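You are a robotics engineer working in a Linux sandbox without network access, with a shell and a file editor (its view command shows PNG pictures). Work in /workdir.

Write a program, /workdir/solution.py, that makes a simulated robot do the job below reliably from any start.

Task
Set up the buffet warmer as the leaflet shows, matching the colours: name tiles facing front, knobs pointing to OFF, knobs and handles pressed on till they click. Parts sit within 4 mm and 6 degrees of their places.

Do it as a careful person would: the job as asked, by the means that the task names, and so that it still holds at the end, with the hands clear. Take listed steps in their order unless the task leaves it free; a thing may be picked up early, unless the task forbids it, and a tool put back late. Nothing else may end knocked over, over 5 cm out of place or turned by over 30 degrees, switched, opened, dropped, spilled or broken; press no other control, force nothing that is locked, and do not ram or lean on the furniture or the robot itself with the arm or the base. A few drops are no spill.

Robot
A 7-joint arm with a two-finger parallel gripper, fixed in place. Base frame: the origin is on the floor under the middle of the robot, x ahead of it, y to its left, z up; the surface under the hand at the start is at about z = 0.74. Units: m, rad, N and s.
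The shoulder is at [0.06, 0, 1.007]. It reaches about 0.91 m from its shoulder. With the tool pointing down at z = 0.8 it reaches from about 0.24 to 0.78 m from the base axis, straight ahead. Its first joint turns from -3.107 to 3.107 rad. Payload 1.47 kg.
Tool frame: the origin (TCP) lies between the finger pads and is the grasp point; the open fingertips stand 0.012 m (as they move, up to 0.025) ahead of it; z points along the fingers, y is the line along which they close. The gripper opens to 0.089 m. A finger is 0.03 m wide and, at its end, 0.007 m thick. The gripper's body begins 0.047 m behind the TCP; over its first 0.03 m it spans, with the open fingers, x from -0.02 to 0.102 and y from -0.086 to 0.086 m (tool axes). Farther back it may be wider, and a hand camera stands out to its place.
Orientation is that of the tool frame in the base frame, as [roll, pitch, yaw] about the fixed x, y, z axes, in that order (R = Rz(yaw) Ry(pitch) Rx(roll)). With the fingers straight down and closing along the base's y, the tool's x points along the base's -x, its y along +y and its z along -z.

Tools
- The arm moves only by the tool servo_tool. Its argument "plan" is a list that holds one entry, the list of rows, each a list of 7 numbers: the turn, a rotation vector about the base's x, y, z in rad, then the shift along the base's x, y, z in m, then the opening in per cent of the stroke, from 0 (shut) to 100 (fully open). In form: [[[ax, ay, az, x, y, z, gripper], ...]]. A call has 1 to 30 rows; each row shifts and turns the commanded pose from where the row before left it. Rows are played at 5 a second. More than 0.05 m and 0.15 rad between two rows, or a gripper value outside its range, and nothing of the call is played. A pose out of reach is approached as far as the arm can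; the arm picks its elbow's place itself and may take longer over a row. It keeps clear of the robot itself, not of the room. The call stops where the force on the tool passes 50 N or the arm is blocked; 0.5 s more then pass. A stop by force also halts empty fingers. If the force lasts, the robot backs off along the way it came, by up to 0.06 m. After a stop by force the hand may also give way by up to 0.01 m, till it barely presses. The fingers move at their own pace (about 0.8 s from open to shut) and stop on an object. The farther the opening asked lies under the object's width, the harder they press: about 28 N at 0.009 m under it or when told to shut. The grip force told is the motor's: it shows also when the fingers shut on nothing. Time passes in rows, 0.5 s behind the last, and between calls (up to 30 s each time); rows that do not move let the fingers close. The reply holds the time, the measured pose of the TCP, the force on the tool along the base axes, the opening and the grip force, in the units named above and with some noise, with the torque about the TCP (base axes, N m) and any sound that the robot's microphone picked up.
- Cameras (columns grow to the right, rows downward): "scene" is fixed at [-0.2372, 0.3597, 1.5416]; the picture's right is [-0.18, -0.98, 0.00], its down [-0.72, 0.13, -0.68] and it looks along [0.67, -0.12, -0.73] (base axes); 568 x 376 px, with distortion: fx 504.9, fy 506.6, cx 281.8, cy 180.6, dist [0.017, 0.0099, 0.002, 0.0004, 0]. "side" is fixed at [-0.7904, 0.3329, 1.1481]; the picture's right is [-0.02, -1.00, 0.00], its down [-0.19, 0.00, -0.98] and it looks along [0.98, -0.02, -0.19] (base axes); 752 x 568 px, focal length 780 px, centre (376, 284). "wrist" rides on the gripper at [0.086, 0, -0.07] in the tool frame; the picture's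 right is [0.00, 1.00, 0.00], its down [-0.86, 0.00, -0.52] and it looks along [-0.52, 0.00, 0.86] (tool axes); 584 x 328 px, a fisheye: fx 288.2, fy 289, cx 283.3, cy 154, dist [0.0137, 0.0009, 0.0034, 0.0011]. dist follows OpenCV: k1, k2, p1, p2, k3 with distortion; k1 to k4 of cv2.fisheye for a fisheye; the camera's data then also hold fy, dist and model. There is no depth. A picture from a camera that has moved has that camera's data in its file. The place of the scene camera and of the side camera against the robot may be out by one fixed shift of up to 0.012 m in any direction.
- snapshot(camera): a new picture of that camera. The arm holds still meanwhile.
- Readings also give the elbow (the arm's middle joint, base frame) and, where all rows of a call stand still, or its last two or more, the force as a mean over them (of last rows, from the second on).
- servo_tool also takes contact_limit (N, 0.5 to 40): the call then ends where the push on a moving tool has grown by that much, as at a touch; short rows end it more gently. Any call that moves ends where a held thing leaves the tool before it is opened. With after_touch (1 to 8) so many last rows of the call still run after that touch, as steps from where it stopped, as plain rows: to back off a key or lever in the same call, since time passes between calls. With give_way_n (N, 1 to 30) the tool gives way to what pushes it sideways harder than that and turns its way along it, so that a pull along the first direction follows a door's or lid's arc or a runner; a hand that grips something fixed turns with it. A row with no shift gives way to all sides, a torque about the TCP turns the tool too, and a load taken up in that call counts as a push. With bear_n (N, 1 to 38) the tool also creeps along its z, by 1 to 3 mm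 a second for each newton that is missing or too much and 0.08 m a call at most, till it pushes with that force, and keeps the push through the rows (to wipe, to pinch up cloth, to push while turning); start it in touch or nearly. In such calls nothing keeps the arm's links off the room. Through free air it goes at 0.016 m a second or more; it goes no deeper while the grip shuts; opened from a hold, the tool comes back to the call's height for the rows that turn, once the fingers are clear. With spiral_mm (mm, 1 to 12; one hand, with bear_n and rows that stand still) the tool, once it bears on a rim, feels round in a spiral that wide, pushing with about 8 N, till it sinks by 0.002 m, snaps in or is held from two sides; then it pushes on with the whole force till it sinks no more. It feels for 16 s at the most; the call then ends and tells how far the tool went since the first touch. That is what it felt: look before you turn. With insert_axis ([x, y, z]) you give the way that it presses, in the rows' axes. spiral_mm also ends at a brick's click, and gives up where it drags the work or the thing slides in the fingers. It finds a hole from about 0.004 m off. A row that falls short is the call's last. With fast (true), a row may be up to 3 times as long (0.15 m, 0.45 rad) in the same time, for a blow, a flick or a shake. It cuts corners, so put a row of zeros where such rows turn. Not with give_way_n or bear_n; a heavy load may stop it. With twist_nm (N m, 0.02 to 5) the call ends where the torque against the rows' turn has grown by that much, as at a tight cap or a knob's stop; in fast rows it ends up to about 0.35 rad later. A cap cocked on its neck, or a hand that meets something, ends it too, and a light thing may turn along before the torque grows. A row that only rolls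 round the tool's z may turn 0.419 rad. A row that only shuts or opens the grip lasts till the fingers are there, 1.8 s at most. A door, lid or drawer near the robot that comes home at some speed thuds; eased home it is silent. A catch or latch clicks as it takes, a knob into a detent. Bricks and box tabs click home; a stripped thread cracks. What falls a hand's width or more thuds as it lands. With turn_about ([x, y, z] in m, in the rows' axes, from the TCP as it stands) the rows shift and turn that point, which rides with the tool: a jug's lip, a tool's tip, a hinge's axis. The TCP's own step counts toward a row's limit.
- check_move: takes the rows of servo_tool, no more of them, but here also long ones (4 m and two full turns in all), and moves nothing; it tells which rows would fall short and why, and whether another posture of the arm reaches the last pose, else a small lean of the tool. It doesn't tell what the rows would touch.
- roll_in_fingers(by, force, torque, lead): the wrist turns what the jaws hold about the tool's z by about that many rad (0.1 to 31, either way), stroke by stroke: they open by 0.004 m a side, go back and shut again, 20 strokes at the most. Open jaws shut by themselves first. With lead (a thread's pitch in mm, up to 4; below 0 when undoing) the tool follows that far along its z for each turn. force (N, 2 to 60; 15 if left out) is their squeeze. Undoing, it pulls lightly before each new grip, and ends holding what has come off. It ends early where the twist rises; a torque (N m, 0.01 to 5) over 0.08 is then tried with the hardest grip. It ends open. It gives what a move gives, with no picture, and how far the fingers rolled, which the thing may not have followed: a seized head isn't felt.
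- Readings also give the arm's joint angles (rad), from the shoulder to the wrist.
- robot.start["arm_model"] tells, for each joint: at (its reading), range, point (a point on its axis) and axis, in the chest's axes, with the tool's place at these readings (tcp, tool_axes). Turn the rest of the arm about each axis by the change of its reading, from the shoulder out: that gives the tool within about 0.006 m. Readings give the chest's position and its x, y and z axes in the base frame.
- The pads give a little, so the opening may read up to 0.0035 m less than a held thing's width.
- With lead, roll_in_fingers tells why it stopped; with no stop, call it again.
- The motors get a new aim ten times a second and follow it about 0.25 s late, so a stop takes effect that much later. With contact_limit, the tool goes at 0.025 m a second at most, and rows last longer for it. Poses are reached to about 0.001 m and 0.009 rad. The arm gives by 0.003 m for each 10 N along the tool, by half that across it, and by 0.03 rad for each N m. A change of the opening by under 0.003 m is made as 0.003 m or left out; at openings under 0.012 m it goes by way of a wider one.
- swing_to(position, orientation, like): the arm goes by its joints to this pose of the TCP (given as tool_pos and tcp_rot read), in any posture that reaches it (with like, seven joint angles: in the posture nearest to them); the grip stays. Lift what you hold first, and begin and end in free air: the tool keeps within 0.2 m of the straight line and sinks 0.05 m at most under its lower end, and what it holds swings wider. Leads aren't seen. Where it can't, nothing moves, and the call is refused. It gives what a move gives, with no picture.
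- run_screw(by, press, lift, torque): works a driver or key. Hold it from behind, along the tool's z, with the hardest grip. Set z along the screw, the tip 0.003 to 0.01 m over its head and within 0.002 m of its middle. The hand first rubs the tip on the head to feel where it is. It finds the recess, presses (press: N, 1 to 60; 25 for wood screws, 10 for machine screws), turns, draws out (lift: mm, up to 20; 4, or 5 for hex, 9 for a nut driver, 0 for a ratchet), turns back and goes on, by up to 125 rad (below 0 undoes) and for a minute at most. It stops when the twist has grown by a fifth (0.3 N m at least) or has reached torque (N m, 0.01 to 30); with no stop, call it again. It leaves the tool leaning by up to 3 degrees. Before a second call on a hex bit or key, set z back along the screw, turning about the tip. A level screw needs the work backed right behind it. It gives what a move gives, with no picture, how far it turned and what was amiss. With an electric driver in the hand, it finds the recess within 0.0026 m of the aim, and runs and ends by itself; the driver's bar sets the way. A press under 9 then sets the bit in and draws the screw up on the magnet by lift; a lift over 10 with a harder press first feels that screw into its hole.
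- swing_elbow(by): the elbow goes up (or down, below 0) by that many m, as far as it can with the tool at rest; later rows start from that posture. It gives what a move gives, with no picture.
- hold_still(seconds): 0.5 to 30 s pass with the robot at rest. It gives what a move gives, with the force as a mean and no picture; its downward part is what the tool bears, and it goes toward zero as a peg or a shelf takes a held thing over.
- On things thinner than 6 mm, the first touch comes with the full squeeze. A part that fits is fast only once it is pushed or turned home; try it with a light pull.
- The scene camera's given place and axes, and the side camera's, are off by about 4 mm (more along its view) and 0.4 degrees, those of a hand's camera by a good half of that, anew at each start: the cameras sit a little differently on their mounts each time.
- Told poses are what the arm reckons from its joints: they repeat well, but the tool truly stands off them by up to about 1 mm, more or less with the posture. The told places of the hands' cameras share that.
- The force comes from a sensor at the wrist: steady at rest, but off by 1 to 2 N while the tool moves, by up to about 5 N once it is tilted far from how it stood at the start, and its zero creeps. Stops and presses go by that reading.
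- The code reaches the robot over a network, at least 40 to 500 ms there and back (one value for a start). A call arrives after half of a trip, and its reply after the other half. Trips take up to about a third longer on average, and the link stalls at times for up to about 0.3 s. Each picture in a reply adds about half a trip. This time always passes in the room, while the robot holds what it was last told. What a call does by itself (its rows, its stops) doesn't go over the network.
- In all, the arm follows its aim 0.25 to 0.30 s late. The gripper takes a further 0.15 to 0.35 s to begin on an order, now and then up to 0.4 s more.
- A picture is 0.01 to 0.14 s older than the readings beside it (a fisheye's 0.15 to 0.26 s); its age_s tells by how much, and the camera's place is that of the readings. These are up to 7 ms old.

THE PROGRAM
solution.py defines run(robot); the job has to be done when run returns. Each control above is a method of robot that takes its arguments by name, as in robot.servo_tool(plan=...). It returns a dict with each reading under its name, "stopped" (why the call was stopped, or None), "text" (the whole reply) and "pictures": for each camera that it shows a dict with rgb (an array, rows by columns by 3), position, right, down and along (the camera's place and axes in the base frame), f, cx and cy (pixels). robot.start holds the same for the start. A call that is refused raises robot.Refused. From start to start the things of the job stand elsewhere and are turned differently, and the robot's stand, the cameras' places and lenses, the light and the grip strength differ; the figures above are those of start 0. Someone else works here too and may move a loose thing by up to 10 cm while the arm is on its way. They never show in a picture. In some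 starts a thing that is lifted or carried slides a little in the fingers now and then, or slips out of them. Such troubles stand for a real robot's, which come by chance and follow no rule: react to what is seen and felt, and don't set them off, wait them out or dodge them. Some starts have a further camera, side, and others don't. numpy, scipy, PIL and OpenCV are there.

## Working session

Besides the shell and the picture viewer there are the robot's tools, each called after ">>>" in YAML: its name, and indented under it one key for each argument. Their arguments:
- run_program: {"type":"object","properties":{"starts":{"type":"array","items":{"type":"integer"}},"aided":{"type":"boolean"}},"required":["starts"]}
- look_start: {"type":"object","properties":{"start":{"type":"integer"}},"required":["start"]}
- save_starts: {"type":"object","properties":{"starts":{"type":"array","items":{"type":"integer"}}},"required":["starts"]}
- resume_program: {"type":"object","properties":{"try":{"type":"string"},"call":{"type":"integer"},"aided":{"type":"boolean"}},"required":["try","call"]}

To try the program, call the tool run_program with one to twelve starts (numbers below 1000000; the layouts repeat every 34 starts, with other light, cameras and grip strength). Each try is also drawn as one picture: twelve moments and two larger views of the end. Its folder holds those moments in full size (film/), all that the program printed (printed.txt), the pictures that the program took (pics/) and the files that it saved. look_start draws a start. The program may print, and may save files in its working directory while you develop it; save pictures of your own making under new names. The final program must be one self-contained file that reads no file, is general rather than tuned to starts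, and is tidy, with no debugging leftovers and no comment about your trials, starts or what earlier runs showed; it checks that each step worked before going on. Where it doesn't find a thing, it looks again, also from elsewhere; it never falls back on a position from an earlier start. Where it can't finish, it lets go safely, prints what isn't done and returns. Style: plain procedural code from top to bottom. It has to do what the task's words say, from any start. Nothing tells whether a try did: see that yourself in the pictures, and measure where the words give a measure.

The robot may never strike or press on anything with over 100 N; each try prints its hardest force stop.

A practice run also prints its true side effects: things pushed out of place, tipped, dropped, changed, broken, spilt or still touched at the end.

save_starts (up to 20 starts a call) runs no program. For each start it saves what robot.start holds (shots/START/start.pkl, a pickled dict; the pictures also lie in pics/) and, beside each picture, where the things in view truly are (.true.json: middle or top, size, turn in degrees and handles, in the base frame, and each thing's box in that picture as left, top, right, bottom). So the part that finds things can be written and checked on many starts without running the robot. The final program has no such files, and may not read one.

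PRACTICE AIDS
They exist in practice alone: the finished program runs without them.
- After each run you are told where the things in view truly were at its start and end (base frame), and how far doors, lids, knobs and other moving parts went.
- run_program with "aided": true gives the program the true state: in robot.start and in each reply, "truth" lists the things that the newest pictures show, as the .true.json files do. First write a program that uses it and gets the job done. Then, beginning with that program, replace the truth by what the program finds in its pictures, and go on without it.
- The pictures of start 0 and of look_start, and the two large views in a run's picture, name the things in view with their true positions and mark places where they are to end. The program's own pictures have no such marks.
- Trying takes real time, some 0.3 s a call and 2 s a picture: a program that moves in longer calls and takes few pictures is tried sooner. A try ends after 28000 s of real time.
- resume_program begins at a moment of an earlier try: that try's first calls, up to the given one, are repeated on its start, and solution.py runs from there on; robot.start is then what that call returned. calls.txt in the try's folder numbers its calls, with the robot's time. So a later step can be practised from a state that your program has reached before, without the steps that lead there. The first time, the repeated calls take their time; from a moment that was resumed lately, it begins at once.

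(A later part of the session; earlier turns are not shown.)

```bash
cd /workdir; cat src/c_cam.py src/d_fit.py
```

```text
# ---------------------------------------------------------------- cameras

def camera_pose(picture):
    """The camera's told pose: x to the picture's right, y down, z along the view."""
    return frame(picture["position"], picture["along"], np.array(picture["right"], float))


def ramp(x, zero, one):
    return np.clip((x - zero) / (one - zero), 0, 1)


def paint_maps(rgb, white):
    """For each of PAINTS, how well each pixel agrees with it (0 to 1). `white` is the colour of the steel top."""
    r, g, b = np.moveaxis(cv2.GaussianBlur(rgb.astype(np.float32), (0, 0), 0.8) / white + 0.03, -1, 0)
    red, blue = np.log(r / g), np.log(b / g)
    grey = ramp(red - blue, 0.4, 0.18) * ramp(abs(red + blue), 0.35, 0.15)
    maps = (ramp(blue, -0.75, -1.15) * ramp(abs(red - 0.22), 0.35, 0.2), ramp(red + blue, 0.27, 0.55) * ramp(red, 0.2, 0.4),
            ramp(red, -0.06, -0.28) * ramp(blue, -0.05, -0.25), grey * ramp(g, 0.42, 0.62),
            np.maximum(grey * ramp(g, 0.85, 0.6), ramp(r + g + b, 0.75, 0.5)), grey,
            ramp(red - blue, 0.18, 0.4) * ramp(abs(red + blue - 0.05), 0.35, 0.2) * ramp(g, 0.9, 0.65))
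    return {paint: values.astype(np.float32) for paint, values in zip(PAINTS, maps)}


def new_view(picture, on_hand):
    """A picture with its camera's data and with what the hand hides in it."""
    view = SimpleNamespace(rgb=picture["rgb"], told=camera_pose(picture), on_hand=on_hand, tool=S.tool,
                           focus=np.array([picture["f"], picture.get("fy", picture["f"])]),
                           centre=np.array([picture["cx"], picture["cy"]]), dist=picture.get("dist", np.zeros(5)),
                           fisheye=picture.get("model") == "fisheye", gap=S.gap)
    return prepared(view)


def prepared(view):
    rgb = view.rgb
    pixels = rgb.reshape(-1, 3)
    rank = np.argsort(pixels[:, 1])
    bright = pixels[rank[int(0.75 * len(rank)):int(0.95 * len(rank))]].mean(0) / 1.22
    view.white = S.white if view.on_hand and S.white is not None else bright
    view.smooth = cv2.GaussianBlur(rgb.astype(np.float32), (0, 0), 0.6) / np.float32(view.white)
    view.paint = paint_maps(rgb, view.white)
    view.fingers = solids([(view.tool, [("box", 1000 * np.array(centre), 1000 * np.array(half))
                                        for centre, half in finger_boxes(view.gap)])])
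    view.lit = np.zeros(rgb.shape[:2], np.uint8)
    view.lit[3:-3, 3:-3] = 1
    if view.fisheye:
        columns, rows = np.meshgrid(np.arange(rgb.shape[1]), np.arange(rgb.shape[0]))
        view.lit[np.hypot(columns - view.centre[0], rows - view.centre[1]) > 1.03 * view.focus[0]] = 0
    view.open = view.lit.copy()
    for T, half in zip(view.fingers.poses, view.fingers.halves):
        corners = project(view, carry(T, box_points((0, 0, 0), half + 0.001, 0.02)))
        cv2.fillConvexPoly(view.open, cv2.convexHull(corners.astype(np.int32)), 0)
    return view


def eye(view):
    """The camera's true pose, as far as it is known."""
    return view.told @ S.mount_error if view.on_hand else view.told


def project(view, points):
    """Pixels (column, row) of points."""
    T, k = eye(view), view.dist
    x, y, z = np.moveaxis((points - T[:3, 3]) @ T[:3, :3], -1, 0)
    if view.fisheye:
        radius = np.hypot(x, y) + 1e-12
        angle = np.arctan2(radius, z)
        scale = angle * np.polyval([k[3], k[2], k[1], k[0], 1], angle ** 2) / radius
        a, b = x * scale, y * scale
    else:
        x, y = x / np.maximum(z, 0.01), y / np.maximum(z, 0.01)
        r2 = np.minimum(x * x + y * y, 4)
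        scale = np.polyval([k[4], k[1], k[0], 1], r2)
        a = x * scale + 2 * k[2] * x * y + k[3] * (r2 + 2 * x * x)
        b = y * scale + 2 * k[3] * x * y + k[2] * (r2 + 2 * y * y)
    return np.stack([a, b], -1) * view.focus + view.centre


def sample(image, pixels):
    """The values of an image at a 2D array of pixels."""
    return cv2.remap(image, pixels.astype(np.float32), None, cv2.INTER_LINEAR)


def snapshot(camera="wrist"):
    return new_view(S.robot.snapshot(camera=camera)["pictures"][camera], camera == "wrist")


def look(target, distance, lean=0.0, roll=0.0):
    """Take a picture of a point from about a distance, looking down and to the back by about `lean`.

    The point shows above the middle of the picture, clear of the fingers.
    """
    goals, costs = [], []
    for more_lean in (0, 0.2, 0.4, 0.6, -0.2):
        for more_roll in (0, -0.3, 0.3, -0.6, 0.6):
            for further in (1, 1.15, 1.35, 1.7):
                outward = unit((target - S.shoulder) * [1, 1, 0])
                sight = unit(np.tan(lean) * S.back + np.tan(more_lean) * outward - UP)
                camera = frame(target - further * distance * sight, sight, np.cross(S.back, UP))
                goals.append(camera @ spin(roll + more_roll) @ pose(turn=(-0.18, 0, 0)) @ np.linalg.inv(S.mount))
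                costs.append(3 * abs(more_lean) + 2 * abs(more_roll) + 4 * (further - 1))
    q, strains = postures(goals)
    costs, room, hand = strains + costs, obstacles(), hand_and_load()
    for k in np.argsort(costs):
        if np.isfinite(costs[k]) and clearance(q[k], room, hand) > 0.035:
            try:
                travel(goals[k], q[k])
                return snapshot()
            except Failed:
                continue
    raise Failed("there is no place to look from")



# ---------------------------------------------------------------- fitting shapes to pictures

def crossed(points, camera, room, grow=0.0, beyond=False):
    """Which sight lines pass through a solid between the camera and their points (or also beyond them)."""
    halves = np.maximum(room.halves + grow, 1e-6)[:, None]
    start = (camera - room.poses[:, None, :3, 3]) @ room.poses[:, :3, :3] / halves
    along = (points - camera) @ room.poses[:, :3, :3] / halves + 1e-12
    first, last = (-np.sign(along) - start) / along, (np.sign(along) - start) / along
    rounded = np.column_stack([room.discs | room.bowls] * 2 + [room.bowls])[:, None]
    a, b = (along * along * rounded).sum(2) + 1e-12, (along * start * rounded).sum(2)
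    square = b * b - a * ((start * start * rounded).sum(2) - 1)
    root = np.sqrt(np.maximum(square, 0))
    first, last = np.maximum(first.max(2), (-b - root) / a), np.minimum(last.min(2), (-b + root) / a)
    return ((first < last) & (last > 0) & (beyond | (first < 1))).any(0)


def edges(shapes, camera, spacing):
    """Points and tangents along the edges and the outlines of solids, seen from a camera in their frame."""
    points, tangents = [], []

    def line(a, b):
        count = max(int(np.linalg.norm(b - a) / spacing), 2)
        points.append(a + np.outer((np.arange(count) + 0.5) / count, b - a))
        tangents.append(np.tile(b - a, (count, 1)))

    def ellipse(middle, a, b):
        count = max(int(np.pi * (np.linalg.norm(a) + np.linalg.norm(b)) / spacing), 16)
        angles = np.arange(count) * 2 * np.pi / count
        points.append(middle + np.outer(np.cos(angles), a) + np.outer(np.sin(angles), b))
        tangents.append(np.outer(np.cos(angles), b) - np.outer(np.sin(angles), a))

    for form, centre, half in shapes:
        centre, (x, y, z) = np.array(centre) / 1000, np.diag(half) / 1000
        levels = (centre + z, centre - z) if half[2] else (centre,)
        if form == "box":
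            for a, b in ((x, y), (y, -x), (-x, -y), (-y, x)):
                for level in levels:
                    line(level + a - b, level + a + b)
                if half[2]:
                    line(centre + a + b - z, centre + a + b + z)
        elif form == "disc":
            for level in levels:
                ellipse(level, x, y)
            to_camera = camera - centre
            opening = np.arccos(min(x[0] / np.hypot(*to_camera[:2]), 1))
            for angle in (heading(to_camera) - opening, heading(to_camera) + opening) if half[2] else ():
                side = centre + x * np.cos(angle) + y * np.sin(angle)
                line(side - z, side + z)
        else:
            sizes = np.array(half) / 1000
            sight = frame((0, 0, 0), (camera - centre) / sizes, np.array([1.0, 0.1, 0.1]))
            ellipse(centre, sight[:3, 0] * sizes, sight[:3, 1] * sizes)
    return np.vstack(points), unit(np.vstack(tangents))


def occluders(thing):
    bodies = [(other.pose, shapes_of(other)) for other in S.things if other is not thing and other.kind not in ("table", "unseen")]
    return solids([(np.eye(4), SHAPES["knob"]), (thing.pose, shapes_of(thing)[len(SHAPES[thing.kind]):]), *bodies])


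def silhouette(thing, view, others):
    """For each paint of a thing, the visible points of its outline (own frame) and their outward directions."""
    camera = eye(view)[:3, 3]
    local = carry(np.linalg.inv(thing.pose), camera)
    body = solids([(thing.pose, SHAPES[thing.kind])])
    for paint, _, rounding, shapes in LOOKS[thing.kind]:
        shapes = [(form, centre, np.subtract(half, rounding)) for form, centre, half in shapes]
        points, tangents = edges(shapes, local, max(4 * np.linalg.norm(local) / view.focus[0], 0.002))
        across, own = unit(np.cross(tangents, points - local)), solids([(np.eye(4), shapes)])
        left, right = (crossed(points + side * across, local, own, beyond=True) for side in (3e-4, -3e-4))
        outward = (across * np.where(left, -1, 1)[:, None])[left != right]
        if not len(outward):
            continue
        points = points[left != right] + outward * rounding / 1000
        placed = carry(thing.pose, points)
        keep = sample(view.lit, project(view, placed)[None])[0] > 0
        keep &= ~(crossed(placed, camera, view.fingers, 0.001) | crossed(placed, camera, body, -0.003)
                  | crossed(placed + 0.003 * unit(camera - placed), camera, others))
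        if keep.any():
            yield thing.colour if paint == "own" else paint, points[keep], outward[keep]


def find_edges(view, paint, points, outward, reach):
    """Search the picture across an outline. Returns where its edge is, its normals, and how sure each point is."""
    pixels = project(view, points)
    tangents = unit(project(view, points + 1e-4 * np.cross(outward, unit(points - eye(view)[:3, 3]))) - pixels)
    normals = tangents[:, ::-1] * [1, -1]
    normals *= np.sign(((project(view, points + 1e-4 * outward) - pixels) * normals).sum(1))[:, None]
    steps = np.arange(-reach - 3, reach + 3.1, 0.5)
    lines = [pixels[:, None] + steps[:, None] * normals[:, None] + aside * tangents[:, None] for aside in (-1.3, 0, 1.3)]
    colour = np.mean([sample(view.smooth, line) for line in lines], 0)
    painted = np.mean([sample(view.paint[paint], line) for line in lines], 0)
    slope = np.linalg.norm(colour[:, 8:-4] - colour[:, 4:-8] + colour[:, 7:-5] - colour[:, 5:-7], axis=2)
    inside = np.maximum(painted[:, :-12], painted[:, 2:-10])
    outside = np.minimum(painted[:, 12:], painted[:, 10:-2])
    steps, rows = steps[6:-6], np.arange(len(points))
    peak = (slope[:, 1:-1] >= slope[:, :-2]) & (slope[:, 1:-1] > slope[:, 2:])
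    merit = (np.minimum(slope, 0.5) ** 0.5 * (0.1 + inside) * (1.25 - outside) * np.exp(-0.5 * (steps / reach) ** 2))
    k = np.argmax(merit[:, 1:-1] * peak, 1) + 1
    before, at, after = slope[rows, k - 1], slope[rows, k], slope[rows, k + 1]
    offset = steps[k] + np.clip(0.25 * (before - after) / np.minimum(before - 2 * at + after, -1e-6), -0.5, 0.5)
    sure = peak[rows, k - 1] * ramp(at, 0.05, 0.15) * inside[rows, k] * (1 - 0.5 * outside[rows, k])
    return pixels + offset[:, None] * normals, normals, sure


def fit(thing, views, spread, reaches=(8, 4, 2), about=None, calibrate=False):
    """Move a thing's pose till its outline lies on the edges in the views.

    `spread` is how far it may be off: shifts along and turns about the axes of the pose `about` (the base axes
    at the thing, if left out). With `calibrate` the hand camera's mounting is corrected as well.
    Returns the share of the outline that the pictures bear out.
    """
    start, mount = thing.pose, S.mount_error
    others, about = occluders(thing), pose(start[:3, 3]) if about is None else about
    spread = np.r_[spread, np.array([0.003, 0.003, 0.006] + [0.006] * 3) * calibrate]
    free, x = np.flatnonzero(spread), np.zeros(12)

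    def apply(x):
        thing.pose = about @ pose(x[:3], x[3:6]) @ np.linalg.inv(about) @ start
        S.mount_error = mount @ pose(x[6:9], x[9:])

    def misses(x):
        apply(x)
        return np.concatenate([((project(view, carry(thing.pose, points)) - pixels) * normals).sum(1)
                               for view, points, pixels, normals, _ in found])

    for reach in reaches:
        found = [(view, points, *find_edges(view, paint, carry(thing.pose, points), outward @ thing.pose[:3, :3].T, reach))
                 for view in views for paint, points, outward in silhouette(thing, view, others)]
        if sum(len(entry[1]) for entry in found) < 12:
            return 0.0
        sure, miss = np.concatenate([entry[4] for entry in found]), misses(x)
        worth = min(25 * len(views) / len(miss), 1)  # neighbouring points err alike
        J = np.column_stack([(misses(x + 1e-5 * np.eye(12)[k]) - miss) / 1e-5 for k in free])
        step, prior = np.zeros(len(free)), 1 / spread[free] ** 2
        for width in np.array([1, 0.5, 0.25, 0.25, 0.25]) * reach:
            weights = worth * sure / (1 + ((miss + J @ step) / width) ** 2) ** 2
            step = -np.linalg.solve(J.T @ (weights[:, None] * J) + np.diag(prior), J.T @ (weights * miss) + prior * x[free])
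        x[free] += step
        miss = misses(x)
    return float(np.mean(sure * np.exp(-0.5 * miss ** 2)))


def borne_out(thing, view, direction):
    """How well a picture bears out those parts of a thing's outline that face a direction."""
    total, count = 0.3, 1.0  # what does not show at all is neither borne out nor refuted
    for paint, points, outward in silhouette(thing, view, occluders(thing)):
        points, outward = carry(thing.pose, points), outward @ thing.pose[:3, :3].T
        pixels, _, sure = find_edges(view, paint, points, outward, 3)
        weights = (outward @ direction) ** 2
        total += weights @ (sure * np.exp(-((pixels - project(view, points)) ** 2).sum(1) / 12))
        count += weights.sum()
    return total / count


def paint_at(paint, points, views):
    """How well some points agree with a paint, in the mean over the views that show them."""
    count, total = 1e-6, 0.0
    for view in views:
        pixels = project(view, points.reshape(1, -1, 3))
        shown = sample(view.open, pixels)
        count, total = count + shown, total + shown * sample(view.paint[paint], pixels)
    return (total / count).reshape(points.shape[:-1])


def colour_of(thing, views):
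    points = carry(thing.pose, part_points(thing.kind))
    return max(COLOURS, key=lambda colour: paint_at(colour, points, views).mean())


def read_pointer(knob, views):
    """Turn a knob's pose so that its y axis follows the red pointer. Returns whether the pointer was seen."""
    x, y = np.meshgrid(*[np.linspace(-0.013, 0.013, 66)] * 2)
    top, radius = carry(knob.pose, np.stack([x, y, 0 * x + 0.0202], -1)), np.hypot(x, y)
    count, redness = 1e-6, 0.0
    for view in views:
        pixels = project(view, top)
        shown = sample(view.open, pixels) * (unit(eye(view)[:3, 3] - top[33, 33]) @ knob.pose[:3, 2]) ** 2
        red, green, blue = np.moveaxis(sample(view.smooth, pixels), -1, 0)
        count, redness = count + shown, redness + shown * (2 * red - green - blue) / (red + green + blue + 0.1)
    redness = np.where(radius < 0.0125, redness / count, 0)
    redness = np.maximum(redness - np.median(redness[radius < 0.0125]), 0)
    spots = np.column_stack([x.ravel(), y.ravel()])
    bearing = redness.ravel() ** 2 @ unit(spots)
    weights = (ramp(redness, 0.2 * redness.max(), 0.5 * redness.max()) * (radius > 0.003)).ravel()
    weights *= (spots @ unit(bearing) > 0) & (abs(spots @ unit(bearing[::-1] * [1, -1])) < 0.0045)
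    if redness.max() < 0.08 or not weights.any():
        return False
    middle = np.average(spots, 0, weights)
    lengthwise = np.linalg.eigh(np.cov(spots.T, aweights=weights, bias=True))[1][:, 1]
    knob.pose = knob.pose @ spin(heading(unit(middle) + lengthwise * np.sign(lengthwise @ middle)) - np.pi / 2)
    return True
```

```bash
cd /workdir; cat src/e_search.py; cat dev/mshow.py; cat mk; ls runs/015_start3 runs/015_start3/pics | head -30; ls runs
```

```text
# ---------------------------------------------------------------- searching

# The ways in which a part may rest on the table, each with the turns that look different.
STANDING, RACKED, ON_SIDE = np.eye(4), pose((0, 0, 0.012)), pose((0, 0.023, 0.0095), (np.pi / 2, 0, 0))
RESTS = {"handle": [(STANDING, (0, 3.1)), (ON_SIDE, (0, 6.2))], "knob": [(STANDING, (0, 0))],
         "crock": [(STANDING, (0, 0))], "lid": [(STANDING, (0, 0))],
         "tile": [(RACKED, (-1.57, 1.5))], "spoon": [(RACKED, (-1.57, 1.5))]}


def new_area(centre, half_sizes, views, cell=0.003):
    """A level rectangle about a pose, cut into cells, with the views in which it is searched."""
    x, y = np.meshgrid(*(np.arange(-half, half, cell) for half in half_sizes))
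    return SimpleNamespace(pose=centre, cells=np.stack([x, y, 0 * x], -1), cell=cell, views=views, layers={})


def layer(area, height):
    """For each paint, how far the views agree (-1 to 1) that the area's cells have it at a height."""
    key = round(height, 3)
    if key not in area.layers:
        points = carry(area.pose, area.cells + height * UP)
        count, total = 0.3, dict.fromkeys(PAINTS, 0.0)
        for view in area.views:
            pixels = project(view, points)
            shown = sample(view.open, pixels).astype(np.float32)
            count = count + shown
            for paint in PAINTS:
                total[paint] = total[paint] + shown * (2 * sample(view.paint[paint], pixels) - 1)
        area.layers[key] = {paint: total[paint] / count for paint in PAINTS}
    return area.layers[key]


def candidates(kind, colour, area, rest, turns):
    """Poses of a thing that rests in the area, turned by an angle within `turns`, with their scores, best first.

    A cut through the thing must show its paint just inside its outline, and not just outside.
    """
    radius = np.linalg.norm(carry(rest, look_points(kind))[:, :2], axis=1).max()
    span = np.arange(-int(radius / area.cell) - 4, int(radius / area.cell) + 5) * area.cell
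    x, y = np.meshgrid(span, span)
    angles, scores = np.arange(turns[0], turns[1] + 1e-6, 1.5 * area.cell / radius), []
    for angle in angles:
        parts = []
        for paint, heights, _, shapes in LOOKS[kind]:
            tall = [(form, centre, (*half[:2], half[2] + 20 * (half[2] < 1))) for form, centre, half in shapes]
            for height in carry(rest, np.outer(heights, UP) / 1000)[:, 2]:
                cut = np.column_stack([x.ravel(), y.ravel(), np.full(x.size, height)])
                depth = distances(cut, solids([(spin(angle) @ rest, tall)])).min(0).reshape(x.shape)
                inside = (depth < 0.4 * area.cell).astype(np.uint8)
                inner = inside - cv2.erode(inside, np.ones((3, 3)))
                outer = cv2.dilate(inside, np.ones((5, 5))) - inside
                kernel = (inner / inner.sum() - outer / outer.sum()) / 2
                parts.append(cv2.filter2D(layer(area, height)[colour if paint == "own" else paint], -1, kernel,
                                          borderType=cv2.BORDER_CONSTANT))
        scores.append(np.mean(parts, 0))
    best, which = np.max(scores, 0), np.argmax(scores, 0)
    for _ in range(40):
        row, column = np.unravel_index(best.argmax(), best.shape)
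        yield area.pose @ pose(area.cells[row, column], angles[which[row, column]] * UP) @ rest, best[row, column]
        best[np.linalg.norm(area.cells - area.cells[row, column], axis=2) < 7 * area.cell] = -1


def look_points(kind):
    return np.vstack([box_points(centre, half, 1000) for *_, shapes in LOOKS[kind] for _, centre, half in shapes]) / 1000


def overlaps(thing):
    """Whether a part would stand in something that is known to be there."""
    others = [(other.pose, SHAPES[other.kind]) for other in S.things if other is not thing and other.kind != "unseen"]
    middles = np.array([centre for _, centre, _ in SHAPES[thing.kind]]) / 1000
    points = carry(thing.pose, np.vstack([part_points(thing.kind), middles]))
    return distances(points, solids(others)).min() < -0.005 or distances(points[-len(middles):], solids(others)).min() < 0


def find_parts(kind, colour, area, count):
    """Look for up to `count` parts of a kind and colour that are not known yet; they are added to the known things."""
    found = []
    for rest, turns in RESTS[kind]:
        tried = 0
        for where, score in candidates(kind, colour, area, rest, turns):
            part = new_thing(kind, where, colour)
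            part.racked = rest is RACKED
            if overlaps(part) or (colour and colour_of(part, area.views) != colour):
                continue
            found.append((score + fit(part, area.views, (0.005, 0.005, 0, 0, 0, 0.1 * (turns[1] > 0)), (4, 3, 2)), part))
            tried += 1
            if tried == count + 3:
                break
    parts = []
    for merit, part in sorted(found, key=lambda entry: -entry[0]):
        part.merit = merit
        if len(parts) < count and merit > (0.27 if kind == "crock" else 0.65) and not overlaps(part):
            if kind == "knob":
                read_pointer(part, area.views)
            parts.append(part)
            S.things.append(part)
    return parts


def find_fixture(kind, area, rest, turns):
    """The warmer, the table or the leaflet where it shows best in an area, and how well it shows."""
    found = []
    for (where, score), _ in zip(candidates(kind, None, area, rest, turns), range(3)):
        thing = new_thing(kind, where)
        found.append((score + fit(thing, area.views, (0.02, 0.02, 0, 0, 0, 0.05), (8, 6, 4, 2)), thing))
    return max(found, key=lambda entry: entry[0])[::-1]
# mshow.py zoom scale cols run:v,v run:v,v ... (n prefix: no outline)
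from show import *
m=lib(); z,sc,cols=int(sys.argv[1]),float(sys.argv[2]),int(sys.argv[3]); ims=[]
for arg in sys.argv[4:]:
    run,vs=arg.split(':'); V=load(m,run)
    for k in vs.split(','):
        bare=k[0]=='n'; k=int(k.lstrip('n')); v=ready(m,V[k]); T=[]
        for kind,col,P0,P in v.fits:
            c=[t for t in v.things if t.kind==kind and t.colour==col]
            h=[x for x in c if x.is_held]
            t=h[0] if h else min(c,key=lambda t:np.linalg.norm(t.pose[:3,3]-P0[:3,3])) if c else m.new_thing(kind,P,col)
            t.pose=P
            if not any(t is x for x in T): T.append(t)
        im=overlay(m,v,[] if bare else T,sc)
        if z:
            c=m.project(v,m.carry(T[0].pose,m.part_points(T[0].kind)).mean(0)) if T else np.array([283,200])
            o=(np.clip(c-z/2,0,[584-z,328-z])*sc).astype(int); n=int(z*sc)-1; im=im[o[1]:o[1]+n,o[0]:o[0]+n].copy()
        cv2.putText(im,run.split('start')[-1]+':%d'%k,(3,14),0,.5,(255,255,0),1); ims.append(im)
sheet(ims,cols=cols)
#!/bin/sh
# mk [dev run file]
cd /workdir
if [ -n "$1" ]; then cat src/*.py dev/hooks.py $1 > solution.py; else cat src/*.py > solution.py; fi
cd /tmp && python -c "import sys; sys.path.insert(0,'/workdir'); import solution"
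runs/015_start3:
calls.txt
film
film.png
log.txt
pics
printed.txt
solution.py
views.pkl

runs/015_start3/pics:
000_scene.json
000_scene.png
000_side.json
000_side.png
000_wrist.json
000_wrist.png
003_wrist.json
003_wrist.png
005_wrist.json
005_wrist.png
009_wrist.json
009_wrist.png
013_wrist.json
013_wrist.png
015_wrist.json
015_wrist.png
019_wrist.json
019_wrist.png
023_wrist.json
002_start1
004_start1
005_start1
006_start19
007_start0
008_start11
008_start12
008_start2
008_start22
008_start23
008_start27
008_start3
008_start5
008_start6
008_start7
009_start14
009_start16
009_start2
009_start20
009_start27
009_start6
010_start7
011_start7
012_start7
013_start2
013_start27
013_start3
013_start41
013_start47
013_start6
015_start12
015_start15
015_start17
015_start19
015_start2
015_start20
015_start27
015_start3
015_start30
015_start41
015_start47
015_start6
```

```bash
cd /workdir; for s in 3 12; do echo == $s; cut -c1-220 runs/015_start$s/log.txt | head -60; done
```

```text
== 3
t60 known warmer:0.00 table:0.00 leaflet:0.00 crock:0.47 crock:0.72 crock:0.75 lid:1.29 lid:1.27 lid:1.25 spoon:0.97 spoon:1.07 spoon:1.06 tile:0.88 tile:1.05 tile:1.21 handle:1.21 handle:1.06 knob:1.31 knob:1.09 knob:0.
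    v11 fit handle 0.49 d [-0.1  0.6  0. ] t [0.  0.  0.1] [  49.5 -174.2    0. ] r[  0.    0.  170.6]
      shows 0.56
t91 TAKE handle None cost 0.2 w17 grip z [ 0.  0. -1.] x [-1.  0. -0.] at [  49.5 -174.2    0. ] r[  0.    0.  170.6] [ 0.5  0.2 -0.   2.2  0.   0.8  1.5]
    v12 fit handle 0.33 d [0.3 1.5 0. ] t [ 0.   0.  -2.8] [  49.7 -172.7    0. ] r[  0.    0.  167.8]
      shows 0.49
    t108 play {} asked [0. 0. 0.] went [0.1 0.  0.1] F [ 0.1 -0.1  0. ] gap 17.5 |  
    v13 fit handle 0.42 d [ 0.7 -0.  -0. ] t [ 0.   0.2 -0. ] in hand
      slid [ 0.7 -0.  -0. ]
    v13 fit warmer 0.91 d [0.5 0.6 0.2] t [ 0.  0. -0.] [0. 0. 0.] r[ 0.  0. -0.]
      above -0.2 F [0.5 0.1 0.7] off [0.2 0.4]
    t129 play {'bear_n': 17, 'insert_axis': [0, 0, -1]} asked [0. 0. 0.] went [ 0.   0.1 -0.2] F [-3.1 -5.8 16.2] gap 17.5 |  
    t131 play {'bear_n': 21, 'insert_axis': [0, 0, -1]} asked [0. 0. 0.] went [-0.2 -0.4 -1.1] F [-4.6 -8.4 20.8] gap 17.5 |  heard: snap
    v14 SITS handle None True 0.66 [0.4 0.5 0.3] [-0.  -0.2  0. ]
    v15 fit handle 0.39 d [0.2 2.2 0. ] t [0.  0.  0.1] [ 184.7 -213.8    9.5] r[  30.2 -109.9 -109.9]
      shows 0.47
    v16 fit handle 0.36 d [3.5 1.9 0. ] t [-0. -0. -0.] [ 188.1 -211.9    9.5] r[  30.2 -110.  -110. ]
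      shows 0.38
t146 TAKE handle None cost 2.9 w11 grip z [-0. -1. -0.] x [ 1. -0.  0.] at [ 188.1 -211.9    9.5] r[  30.2 -110.  -110. ] [ 0.1  0.3  0.2  2.1 -0.1  0.8 -2.5]
    v17 fit handle 0.34 d [-3.3 -2.1  0. ] t [ 0.   0.  -0.1] [ 184.8 -214.     9.5] r[  30.1 -110.  -110. ]
      shows 0.36
    t163 play {} asked [0. 0. 0.] went [0.  0.  0.2] F [0.4 0.  0.1] gap 16.1 |  
a handle: the fingers did not get hold of it
t177 known warmer:0.00 table:0.00 leaflet:0.00 crock:0.47 crock:0.72 crock:0.75 lid:1.29 lid:1.27 lid:1.25 spoon:0.97 spoon:1.07 spoon:1.06 tile:0.88 tile:1.05 tile:1.21 handle:1.21 knob:1.31 knob:1.09 knob:0.95 handle:0
    v21 fit handle 0.37 d [3.3 2.6 0. ] t [-0.  -0.  -0.1] [ 187.2 -210.2    9.5] r[  29.9 -110.2 -110.2]
      shows 0.41
    v22 fit handle 0.41 d [0.3 0.4 0. ] t [-0. -0. -0.] [ 187.6 -209.8    9.5] r[  29.8 -110.2 -110.2]
      shows 0.44
t185 TAKE handle None cost 2.9 w11 grip z [-0. -1. -0.] x [ 1. -0.  0.] at [ 187.6 -209.8    9.5] r[  29.8 -110.2 -110.2] [ 0.1  0.3  0.2  2.  -0.1  0.8 -2.5]
    v23 fit handle 0.36 d [ 0.1 -0.5  0. ] t [-0.  -0.   0.2] [ 187.6 -210.3    9.5] r[  30.  -110.1 -110.1]
      shows 0.22
    t202 play {} asked [0. 0. 0.] went [0. 0. 0.] F [0.2 0.  0. ] gap 16.1 |  
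a handle: the fingers did not get hold of it
t217 known warmer:0.00 table:0.00 leaflet:0.00 crock:0.47 crock:0.72 crock:0.75 lid:1.29 lid:1.27 lid:1.25 spoon:0.97 spoon:1.07 spoon:1.06 tile:0.88 tile:1.05 tile:1.21 handle:1.21 knob:1.31 knob:1.09 knob:0.95 handle:0
    v27 fit handle 0.38 d [0.1 0.2 0. ] t [-0.  -0.  -0.3] [ 182.7 -211.1    9.5] r[  29.6 -110.4 -110.4]
      shows 0.40
    v28 fit handle 0.39 d [-0.  0.  0.] t [-0.  -0.   0.1] [ 182.7 -211.     9.5] r[  29.7 -110.3 -110.3]
      shows 0.45
t224 TAKE handle None cost 2.9 w11 grip z [-0. -1. -0.] x [ 1. -0.  0.] at [ 182.7 -211.     9.5] r[  29.7 -110.3 -110.3] [ 0.1  0.3  0.2  2.1 -0.1  0.8 -2.5]
    v29 fit handle 0.44 d [-0.  -0.2  0. ] t [-0.  -0.  -0.1] [ 182.6 -211.3    9.5] r[  29.6 -110.4 -110.4]
      shows 0.53
    t241 play {} asked [0. 0. 0.] went [ 0.   0.  -0.1] F [0.  0.  0.1] gap 16.1 |  
a handle: the fingers did not get hold of it
t256 known warmer:0.00 table:0.00 leaflet:0.00 crock:0.47 crock:0.72 crock:0.75 lid:1.29 lid:1.27 lid:1.25 spoon:0.97 spoon:1.07 spoon:1.06 tile:0.88 tile:1.05 tile:1.21 handle:1.21 knob:1.31 knob:1.09 knob:0.95 handle:0
    v33 fit handle 0.29 d [2.5 1.9 0. ] t [-0.   0.   0.5] [ 183.1 -209.     9.5] r[  28.6 -111.1 -111.1]
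      shows 0.32
    v34 fit handle 0.37 d [1.8 1.3 0. ] t [0.  0.  0.4] [ 184.9 -207.7    9.5] r[  28.9 -110.9 -110.9]
      shows 0.44
t264 TAKE handle None cost 2.9 w11 grip z [-0. -1. -0.] x [ 1. -0.  0.] at [ 184.9 -207.7    9.5] r[  28.9 -110.9 -110.9] [ 0.2  0.3  0.1  2.  -0.1  0.8 -2.5]
    v35 fit handle 0.32 d [ 0.1 -0.1  0. ] t [ 0.  0. -0.] [ 185.  -207.8    9.5] r[  28.9 -110.9 -110.9]
      shows 0.15
    t277 play {'contact_limit': 6} asked [ -0.7   0.4 -44.9] went [ -0.6   0.7 -28.5] F [-0.4 -0.5  1.5] gap 23.2 | stopped in row 2: the force on the tool changed by as much a 
a handle: the fingers did not get hold of it
t290 known warmer:0.00 table:0.00 leaflet:0.00 crock:0.47 crock:0.72 crock:0.75 lid:1.29 lid:1.27 lid:1.25 spoon:0.97 spoon:1.07 spoon:1.06 tile:0.88 tile:1.05 tile:1.21 handle:1.21 knob:1.31 knob:1.09 knob:0.95 handle:0
    v39 fit handle 0.36 d [3.9 3.4 0. ] t [-0.  -0.  -0.4] [ 137.1 -197.7    9.5] r[  29.8 -110.2 -110.2]
      shows 0.47
t295 TAKE handle None cost 6.0 w18 grip z [-0.  -0.9 -0.4] x [-0.  -0.4  0.9] at [ 137.1 -197.7    9.5] r[  29.8 -110.2 -110.2] [ 0.6  0.4 -0.   1.8 -0.3  1.2 -0.6]
    v40 fit handle 0.31 d [-3.7 -2.2  0. ] t [-0.  -0.   0.2] [ 133.3 -199.8    9.5] r[  30.  -110.1 -110.1]
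      shows 0.29
    t308 play {'contact_limit': 6} asked [ -5.1 -18.8 -41.1] went [ -2.6 -11.9 -24.9] F [0.1 0.  1.8] gap 30.0 | stopped in row 2: the force on the tool changed by as much a 
== 12
t55 known warmer:0.00 table:0.00 leaflet:0.00 crock:0.41 crock:0.69 crock:0.78 lid:1.29 lid:1.23 lid:1.21 spoon:1.02 spoon:1.05 spoon:0.89 tile:0.83 tile:0.99 tile:1.03 handle:1.28 handle:0.94 knob:1.06 knob:1.02 knob:0.
    v11 fit handle 0.84 d [0.4 0.  0. ] t [0.  0.  0.2] [ 159.8 -215.3    0. ] r[  0.    0.  165.9]
      shows 0.81
t84 TAKE handle None cost 1.0 w17 grip z [-0.3  0.  -0.9] x [-0.9  0.   0.3] at [ 159.8 -215.3    0. ] r[  0.    0.  165.9] [ 0.4  0.2 -0.1  2.1 -0.5  0.7  1.7]
    v12 fit handle 0.86 d [ 0.3 -0.1  0. ] t [0. 0. 0.] [ 160.1 -215.5    0. ] r[  0.    0.  165.9]
      shows 0.85
    t100 play {} asked [0. 0. 0.] went [0. 0. 0.] F [-0.1 -0.2 -0.3] gap 18.1 |  
    v13 fit handle 0.53 d [ 0.4 -0.   0.5] t [0.  0.2 0. ] in hand
      slid [ 0.4 -0.  -0.5]
    v13 fit warmer 0.95 d [0.  0.1 0.1] t [ 0.  0. -0.] [0. 0. 0.] r[ 0.  0. -0.]
      above 0.8 F [-0.2 -0.5  0.2] off [0.5 0.2]
    t120 play {'bear_n': 17, 'insert_axis': [0, 0, -1]} asked [0. 0. 0.] went [ 0.   0.  -0.4] F [-5.2 -7.2 16.4] gap 18.1 |  
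    t122 play {'bear_n': 21, 'insert_axis': [0, 0, -1]} asked [0. 0. 0.] went [-0.1  0.  -0.1] F [-7.2 -9.7 20.2] gap 18.1 |  
    t124 play {'bear_n': 25, 'insert_axis': [0, 0, -1]} asked [0. 0. 0.] went [-0.1  0.2 -0.5] F [ -8.7 -11.4  24.3] gap 18.1 |  
    t130 play {} asked [0. 0. 0.] went [0.  0.1 0.1] F [ 0.1 -0.1 -0.4] gap 0.0 |  
    t138 play {'bear_n': 16, 'insert_axis': [0, 0, -1]} asked [0. 0. 0.] went [ 0.8  1.1 -0.3] F [-2.  -3.5 16.4] gap 0.0 |  
    t140 play {'bear_n': 22, 'insert_axis': [0, 0, -1]} asked [0. 0. 0.] went [ 0.   0.  -0.1] F [-4.7 -6.8 22.8] gap 0.0 |  
    t142 play {'bear_n': 28, 'insert_axis': [0, 0, -1]} asked [0. 0. 0.] went [-0.3 -1.2 -0.6] F [ -7.9 -11.   28.1] gap 0.0 |  heard: snap
    v14 SITS handle None True 0.86 [ 0.6 -0.1  0.6] [ 0.1 -0.5 -0.1]
    v15 fit handle 0.40 d [4.2 2.4 0. ] t [-0.  -0.   0.1] [   9.5 -166.2    9.5] r[87.3 26.  26. ]
      shows 0.45
    v16 fit handle 0.42 d [0.6 0.2 0. ] t [-0. -0.  0.] [  10.1 -165.9    9.5] r[87.3 26.  26. ]
      shows 0.54
t154 TAKE handle None cost 2.4 w11 grip z [-0. -1. -0.] x [ 1. -0.  0.] at [  10.1 -165.9    9.5] r[87.3 26.  26. ] [ 0.4  0.2 -0.   2.2  0.   0.7  0.6]
    v17 fit handle 0.36 d [ 0.2 -0.9  0. ] t [ 0.  -0.   0.2] [  10.3 -166.8    9.5] r[87.2 26.1 26.1]
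      shows 0.52
    t165 play {} asked [0. 0. 0.] went [0.2 0.  0. ] F [ 0.2  0.3 -0.5] gap 15.9 |  
a handle: the fingers did not get hold of it
t177 known warmer:0.00 table:0.00 leaflet:0.00 crock:0.41 crock:0.69 crock:0.78 lid:1.29 lid:1.23 lid:1.21 spoon:1.02 spoon:1.05 spoon:0.89 tile:0.83 tile:0.99 tile:1.03 handle:1.28 knob:1.06 knob:1.02 knob:0.95 handle:0
    v21 fit handle 0.42 d [4.6 3.2 0. ] t [-0. -0.  0.] [  11.4 -168.7    9.5] r[87.2 26.  26. ]
      shows 0.44
    v22 fit handle 0.42 d [-0.1  0.4  0. ] t [-0. -0.  0.] [  11.3 -168.3    9.5] r[87.2 26.  26. ]
      shows 0.54
t185 TAKE handle None cost 2.4 w11 grip z [-0. -1. -0.] x [ 1. -0.  0.] at [  11.3 -168.3    9.5] r[87.2 26.  26. ] [ 0.4  0.2 -0.   2.2  0.   0.7  0.6]
    v23 fit handle 0.40 d [ 0.1 -0.5  0. ] t [-0.  -0.   0.1] [  11.4 -168.8    9.5] r[87.2 26.1 26.1]
      shows 0.49
    t200 play {} asked [0. 0. 0.] went [0.  0.1 0.2] F [-0.2  0.   0. ] gap 15.9 |  
a handle: the fingers did not get hold of it
t211 known warmer:0.00 table:0.00 leaflet:0.00 crock:0.41 crock:0.69 crock:0.78 lid:1.29 lid:1.23 lid:1.21 spoon:1.02 spoon:1.05 spoon:0.89 tile:0.83 tile:0.99 tile:1.03 handle:1.28 knob:1.06 knob:1.02 knob:0.95 handle:0
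    v27 fit handle 0.42 d [4.5 3.8 0. ] t [0.  0.  0.2] [  11.9 -169.7    9.5] r[87.2 26.3 26.3]
      shows 0.49
    v28 fit handle 0.43 d [0.4 0.6 0. ] t [-0.  -0.  -0.7] [  12.3 -169.2    9.5] r[87.3 25.8 25.8]
      shows 0.51
t219 TAKE handle None cost 2.4 w11 grip z [-0. -1. -0.] x [ 1. -0.  0.] at [  12.3 -169.2    9.5] r[87.3 25.8 25.8] [ 0.4  0.2 -0.   2.2  0.   0.7  0.6]
    v29 fit handle 0.34 d [-0.1 -1.7  0. ] t [0. 0. 1.] [  12.2 -170.9    9.5] r[87.1 26.6 26.6]
      shows 0.52
    t232 play {} asked [0. 0. 0.] went [ 0.1 -0.1  0.1] F [ 0.   0.  -0.3] gap 15.9 |  
a handle: the fingers did not get hold of it
    t242 play {} asked [-0.2  0.1 -0.5] went [-0.2  0.1 -1.2] F [-0.3 -0.5 -0.1] gap 15.9 |  heard: thud
t245 known warmer:0.00 table:0.00 leaflet:0.00 crock:0.41 crock:0.69 crock:0.78 lid:1.29 lid:1.23 lid:1.21 spoon:1.02 spoon:1.05 spoon:0.89 tile:0.83 tile:0.99 tile:1.03 handle:1.28 knob:1.06 knob:1.02 knob:0.95 handle:0
    v33 fit handle 0.08 d [-0.3  0.4  0. ] t [ 0.  0. -0.] [ -62.4 -333.1    0. ] r[ 0.   0.  55.4]
      shows 0.11
a handle: it is not where it was
    swing refused [ 0.2 -0.8  0.   2.7  0.3  1.1 -1. ] [-1.5 -0.8 -0.7  2.5  0.1  2.3 -2.6]
    swing refused [-0.8 -0.8 -0.4  2.6  0.2  1.8 -1.9] [-1.  -0.8 -0.4  2.6  0.2  1.9 -2.1]
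    swing refused [-0.8 -0.8 -0.4  2.6  0.2  1.8 -1.9] [-1.5 -0.8 -0.7  2.5  0.1  2.3 -2.6]
    swing refused [-0.8 -0.8 -0.4  2.6  0.2  1.8 -1.9] [-1.  -0.8 -0.4  2.6  0.1  1.9 -2.1]
    swing refused [-0.8 -0.8 -0.4  2.6  0.2  1.8 -1.9] [-1.5 -0.8 -0.7  2.5  0.1  2.3 -2.6]
    swing refused [-0.8 -0.8 -0.4  2.6  0.2  1.8 -1.9] [-1.  -0.8 -0.4  2.6  0.1  1.9 -2.1]
    swing refused [-0.8 -0.8 -0.4  2.5  0.2  1.8 -1.8] [-1.5 -0.8 -0.7  2.5  0.1  2.3 -2.6]
```

```bash
cd /workdir/dev; python mshow.py 200 3 3 015_start3:n15,15,n16 015_start12:n15,n16,n17
```

```text
(no output)
```

View /workdir/view/a.png

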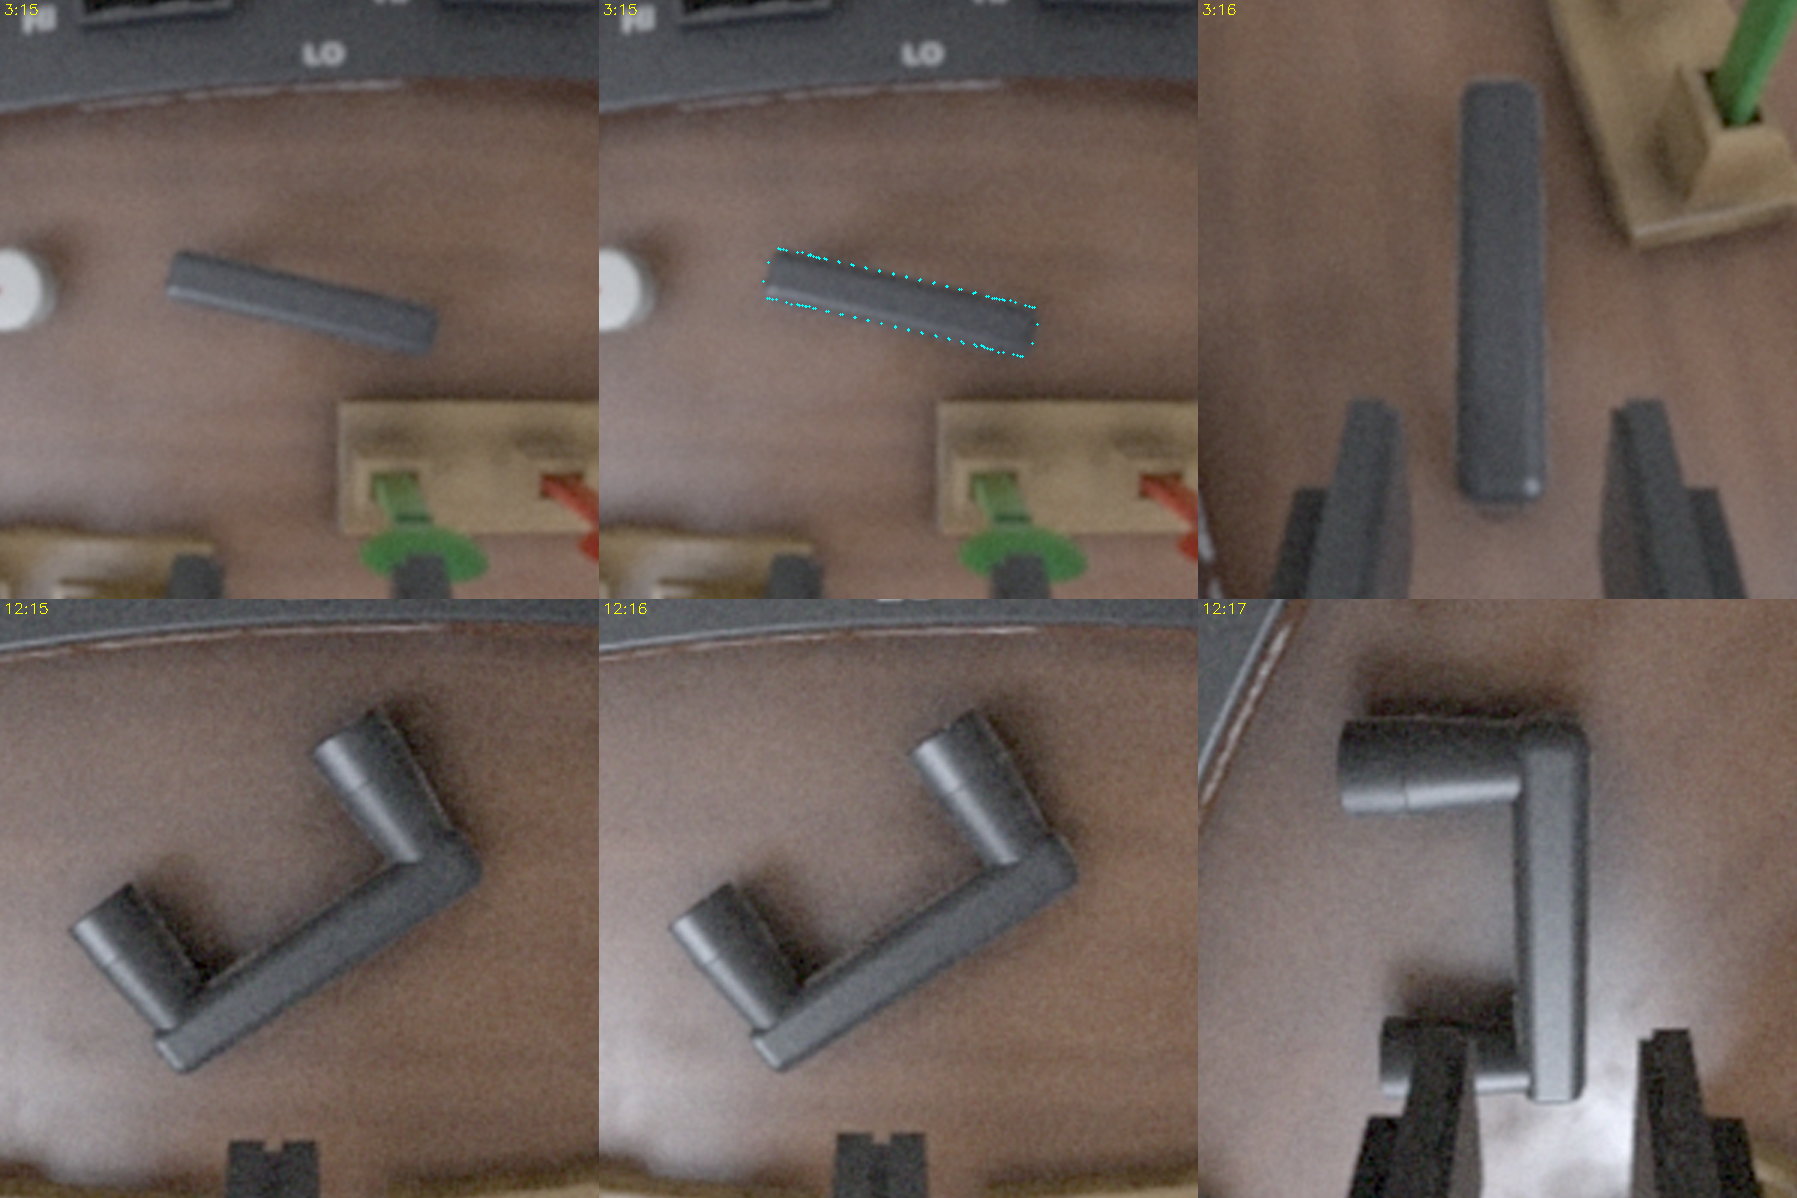

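```bash
cd /workdir/dev; cat show.py; ls -la ../runs/015_start3/ ../runs/015_start12/; tail -5 ../runs/015_start3/log.txt | cut -c1-200
```

```text
# show.py run views... [-s scale] [-c cols] [-z] : pictures with fitted outlines (z: crop about the fitted thing)
from data import *
import argparse
ap=argparse.ArgumentParser(); ap.add_argument('run'); ap.add_argument('v',type=int,nargs='*'); ap.add_argument('-s',type=float,default=.9); ap.add_argument('-c',type=int,default=3); ap.add_argument('-z',type=int,default=0); ap.add_argument('-n',action='store_true')
def load(m,run):
    S=m.S; V,S.mount=pickle.load(open(glob.glob(f'/workdir/runs/{run}*')[0]+'/views.pkl','rb')); return V
def ready(m,v):
    m.S.white=v.white; m.S.mount_error=v.mount_error; m.S.things=v.things; return m.prepared(v)
if __name__=='__main__':
    a=ap.parse_args(); m=lib(); V=load(m,a.run); ims=[]
    for k in a.v:
        v=ready(m,V[k]); T=[]
        for kind,col,P0,P in v.fits:
            c=[t for t in v.things if t.kind==kind and t.colour==col]
            t=min(c,key=lambda t:np.linalg.norm(t.pose[:3,3]-P0[:3,3])) if c else m.new_thing(kind,P,col)
            if v.held and v.held[0]==kind: 
                h=[x for x in v.things if getattr(x,'is_held',0)]; t=h[0] if h else t
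            t.pose=P
            if not any(t is x for x in T): T.append(t)
        im=overlay(m,v,[] if a.n else T,a.s)
        if a.z:
            c=m.project(v,m.carry(T[0].pose,m.part_points(T[0].kind)).mean(0)) if T else np.array([283,200])
            o=(np.clip(c-a.z/2,0,[584-a.z,328-a.z])*a.s).astype(int); n=int(a.z*a.s)-1; im=im[o[1]:o[1]+n,o[0]:o[0]+n].copy()
        cv2.putText(im,str(k),(3,14),0,.5,(255,255,0),1); ims.append(im)
    sheet(ims,cols=a.c)
../runs/015_start12/:
total 25544
drwxr-xr-x  4 agent agent     4096 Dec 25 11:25 .
drwxr-xr-x 44 agent agent     4096 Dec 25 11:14 ..
-rw-r--r--  1 agent agent     3640 Jan  1  1970 calls.txt
drwxr-xr-x  2 agent agent     4096 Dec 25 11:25 film
-rw-r--r--  1 agent agent  1266483 Jan  1  1970 film.png
-rw-r--r--  1 agent agent     8274 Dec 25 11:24 log.txt
drwxr-xr-x  2 agent agent     4096 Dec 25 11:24 pics
-rw-r--r--  1 agent agent      216 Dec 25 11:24 printed.txt
-rw-r--r--  1 agent agent    68487 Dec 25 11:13 solution.py
-rw-r--r--  1 agent agent 24779357 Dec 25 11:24 views.pkl

../runs/015_start3/:
total 26672
drwxr-xr-x  4 agent agent     4096 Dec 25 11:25 .
drwxr-xr-x 44 agent agent     4096 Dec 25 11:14 ..
-rw-r--r--  1 agent agent     3427 Jan  1  1970 calls.txt
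drwxr-xr-x  2 agent agent     4096 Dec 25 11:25 film
-rw-r--r--  1 agent agent  1270023 Jan  1  1970 film.png
-rw-r--r--  1 agent agent     5781 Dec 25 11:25 log.txt
drwxr-xr-x  2 agent agent     4096 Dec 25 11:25 pics
-rw-r--r--  1 agent agent      228 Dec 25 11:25 printed.txt
-rw-r--r--  1 agent agent    68487 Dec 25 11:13 solution.py
-rw-r--r--  1 agent agent 25932347 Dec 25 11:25 views.pkl
      shows 0.29
    t308 play {'contact_limit': 6} asked [ -5.1 -18.8 -41.1] went [ -2.6 -11.9 -24.9] F [0.1 0.  1.8] gap 30.0 | stopped in row 2: the force on the tool changed by as much a 
a handle: the fingers did not get hold of it
    v44 SITS handle None True 0.76 [ 0.5  0.5 -0.5] [ 0.2  0.5 -0.6]
[]
```

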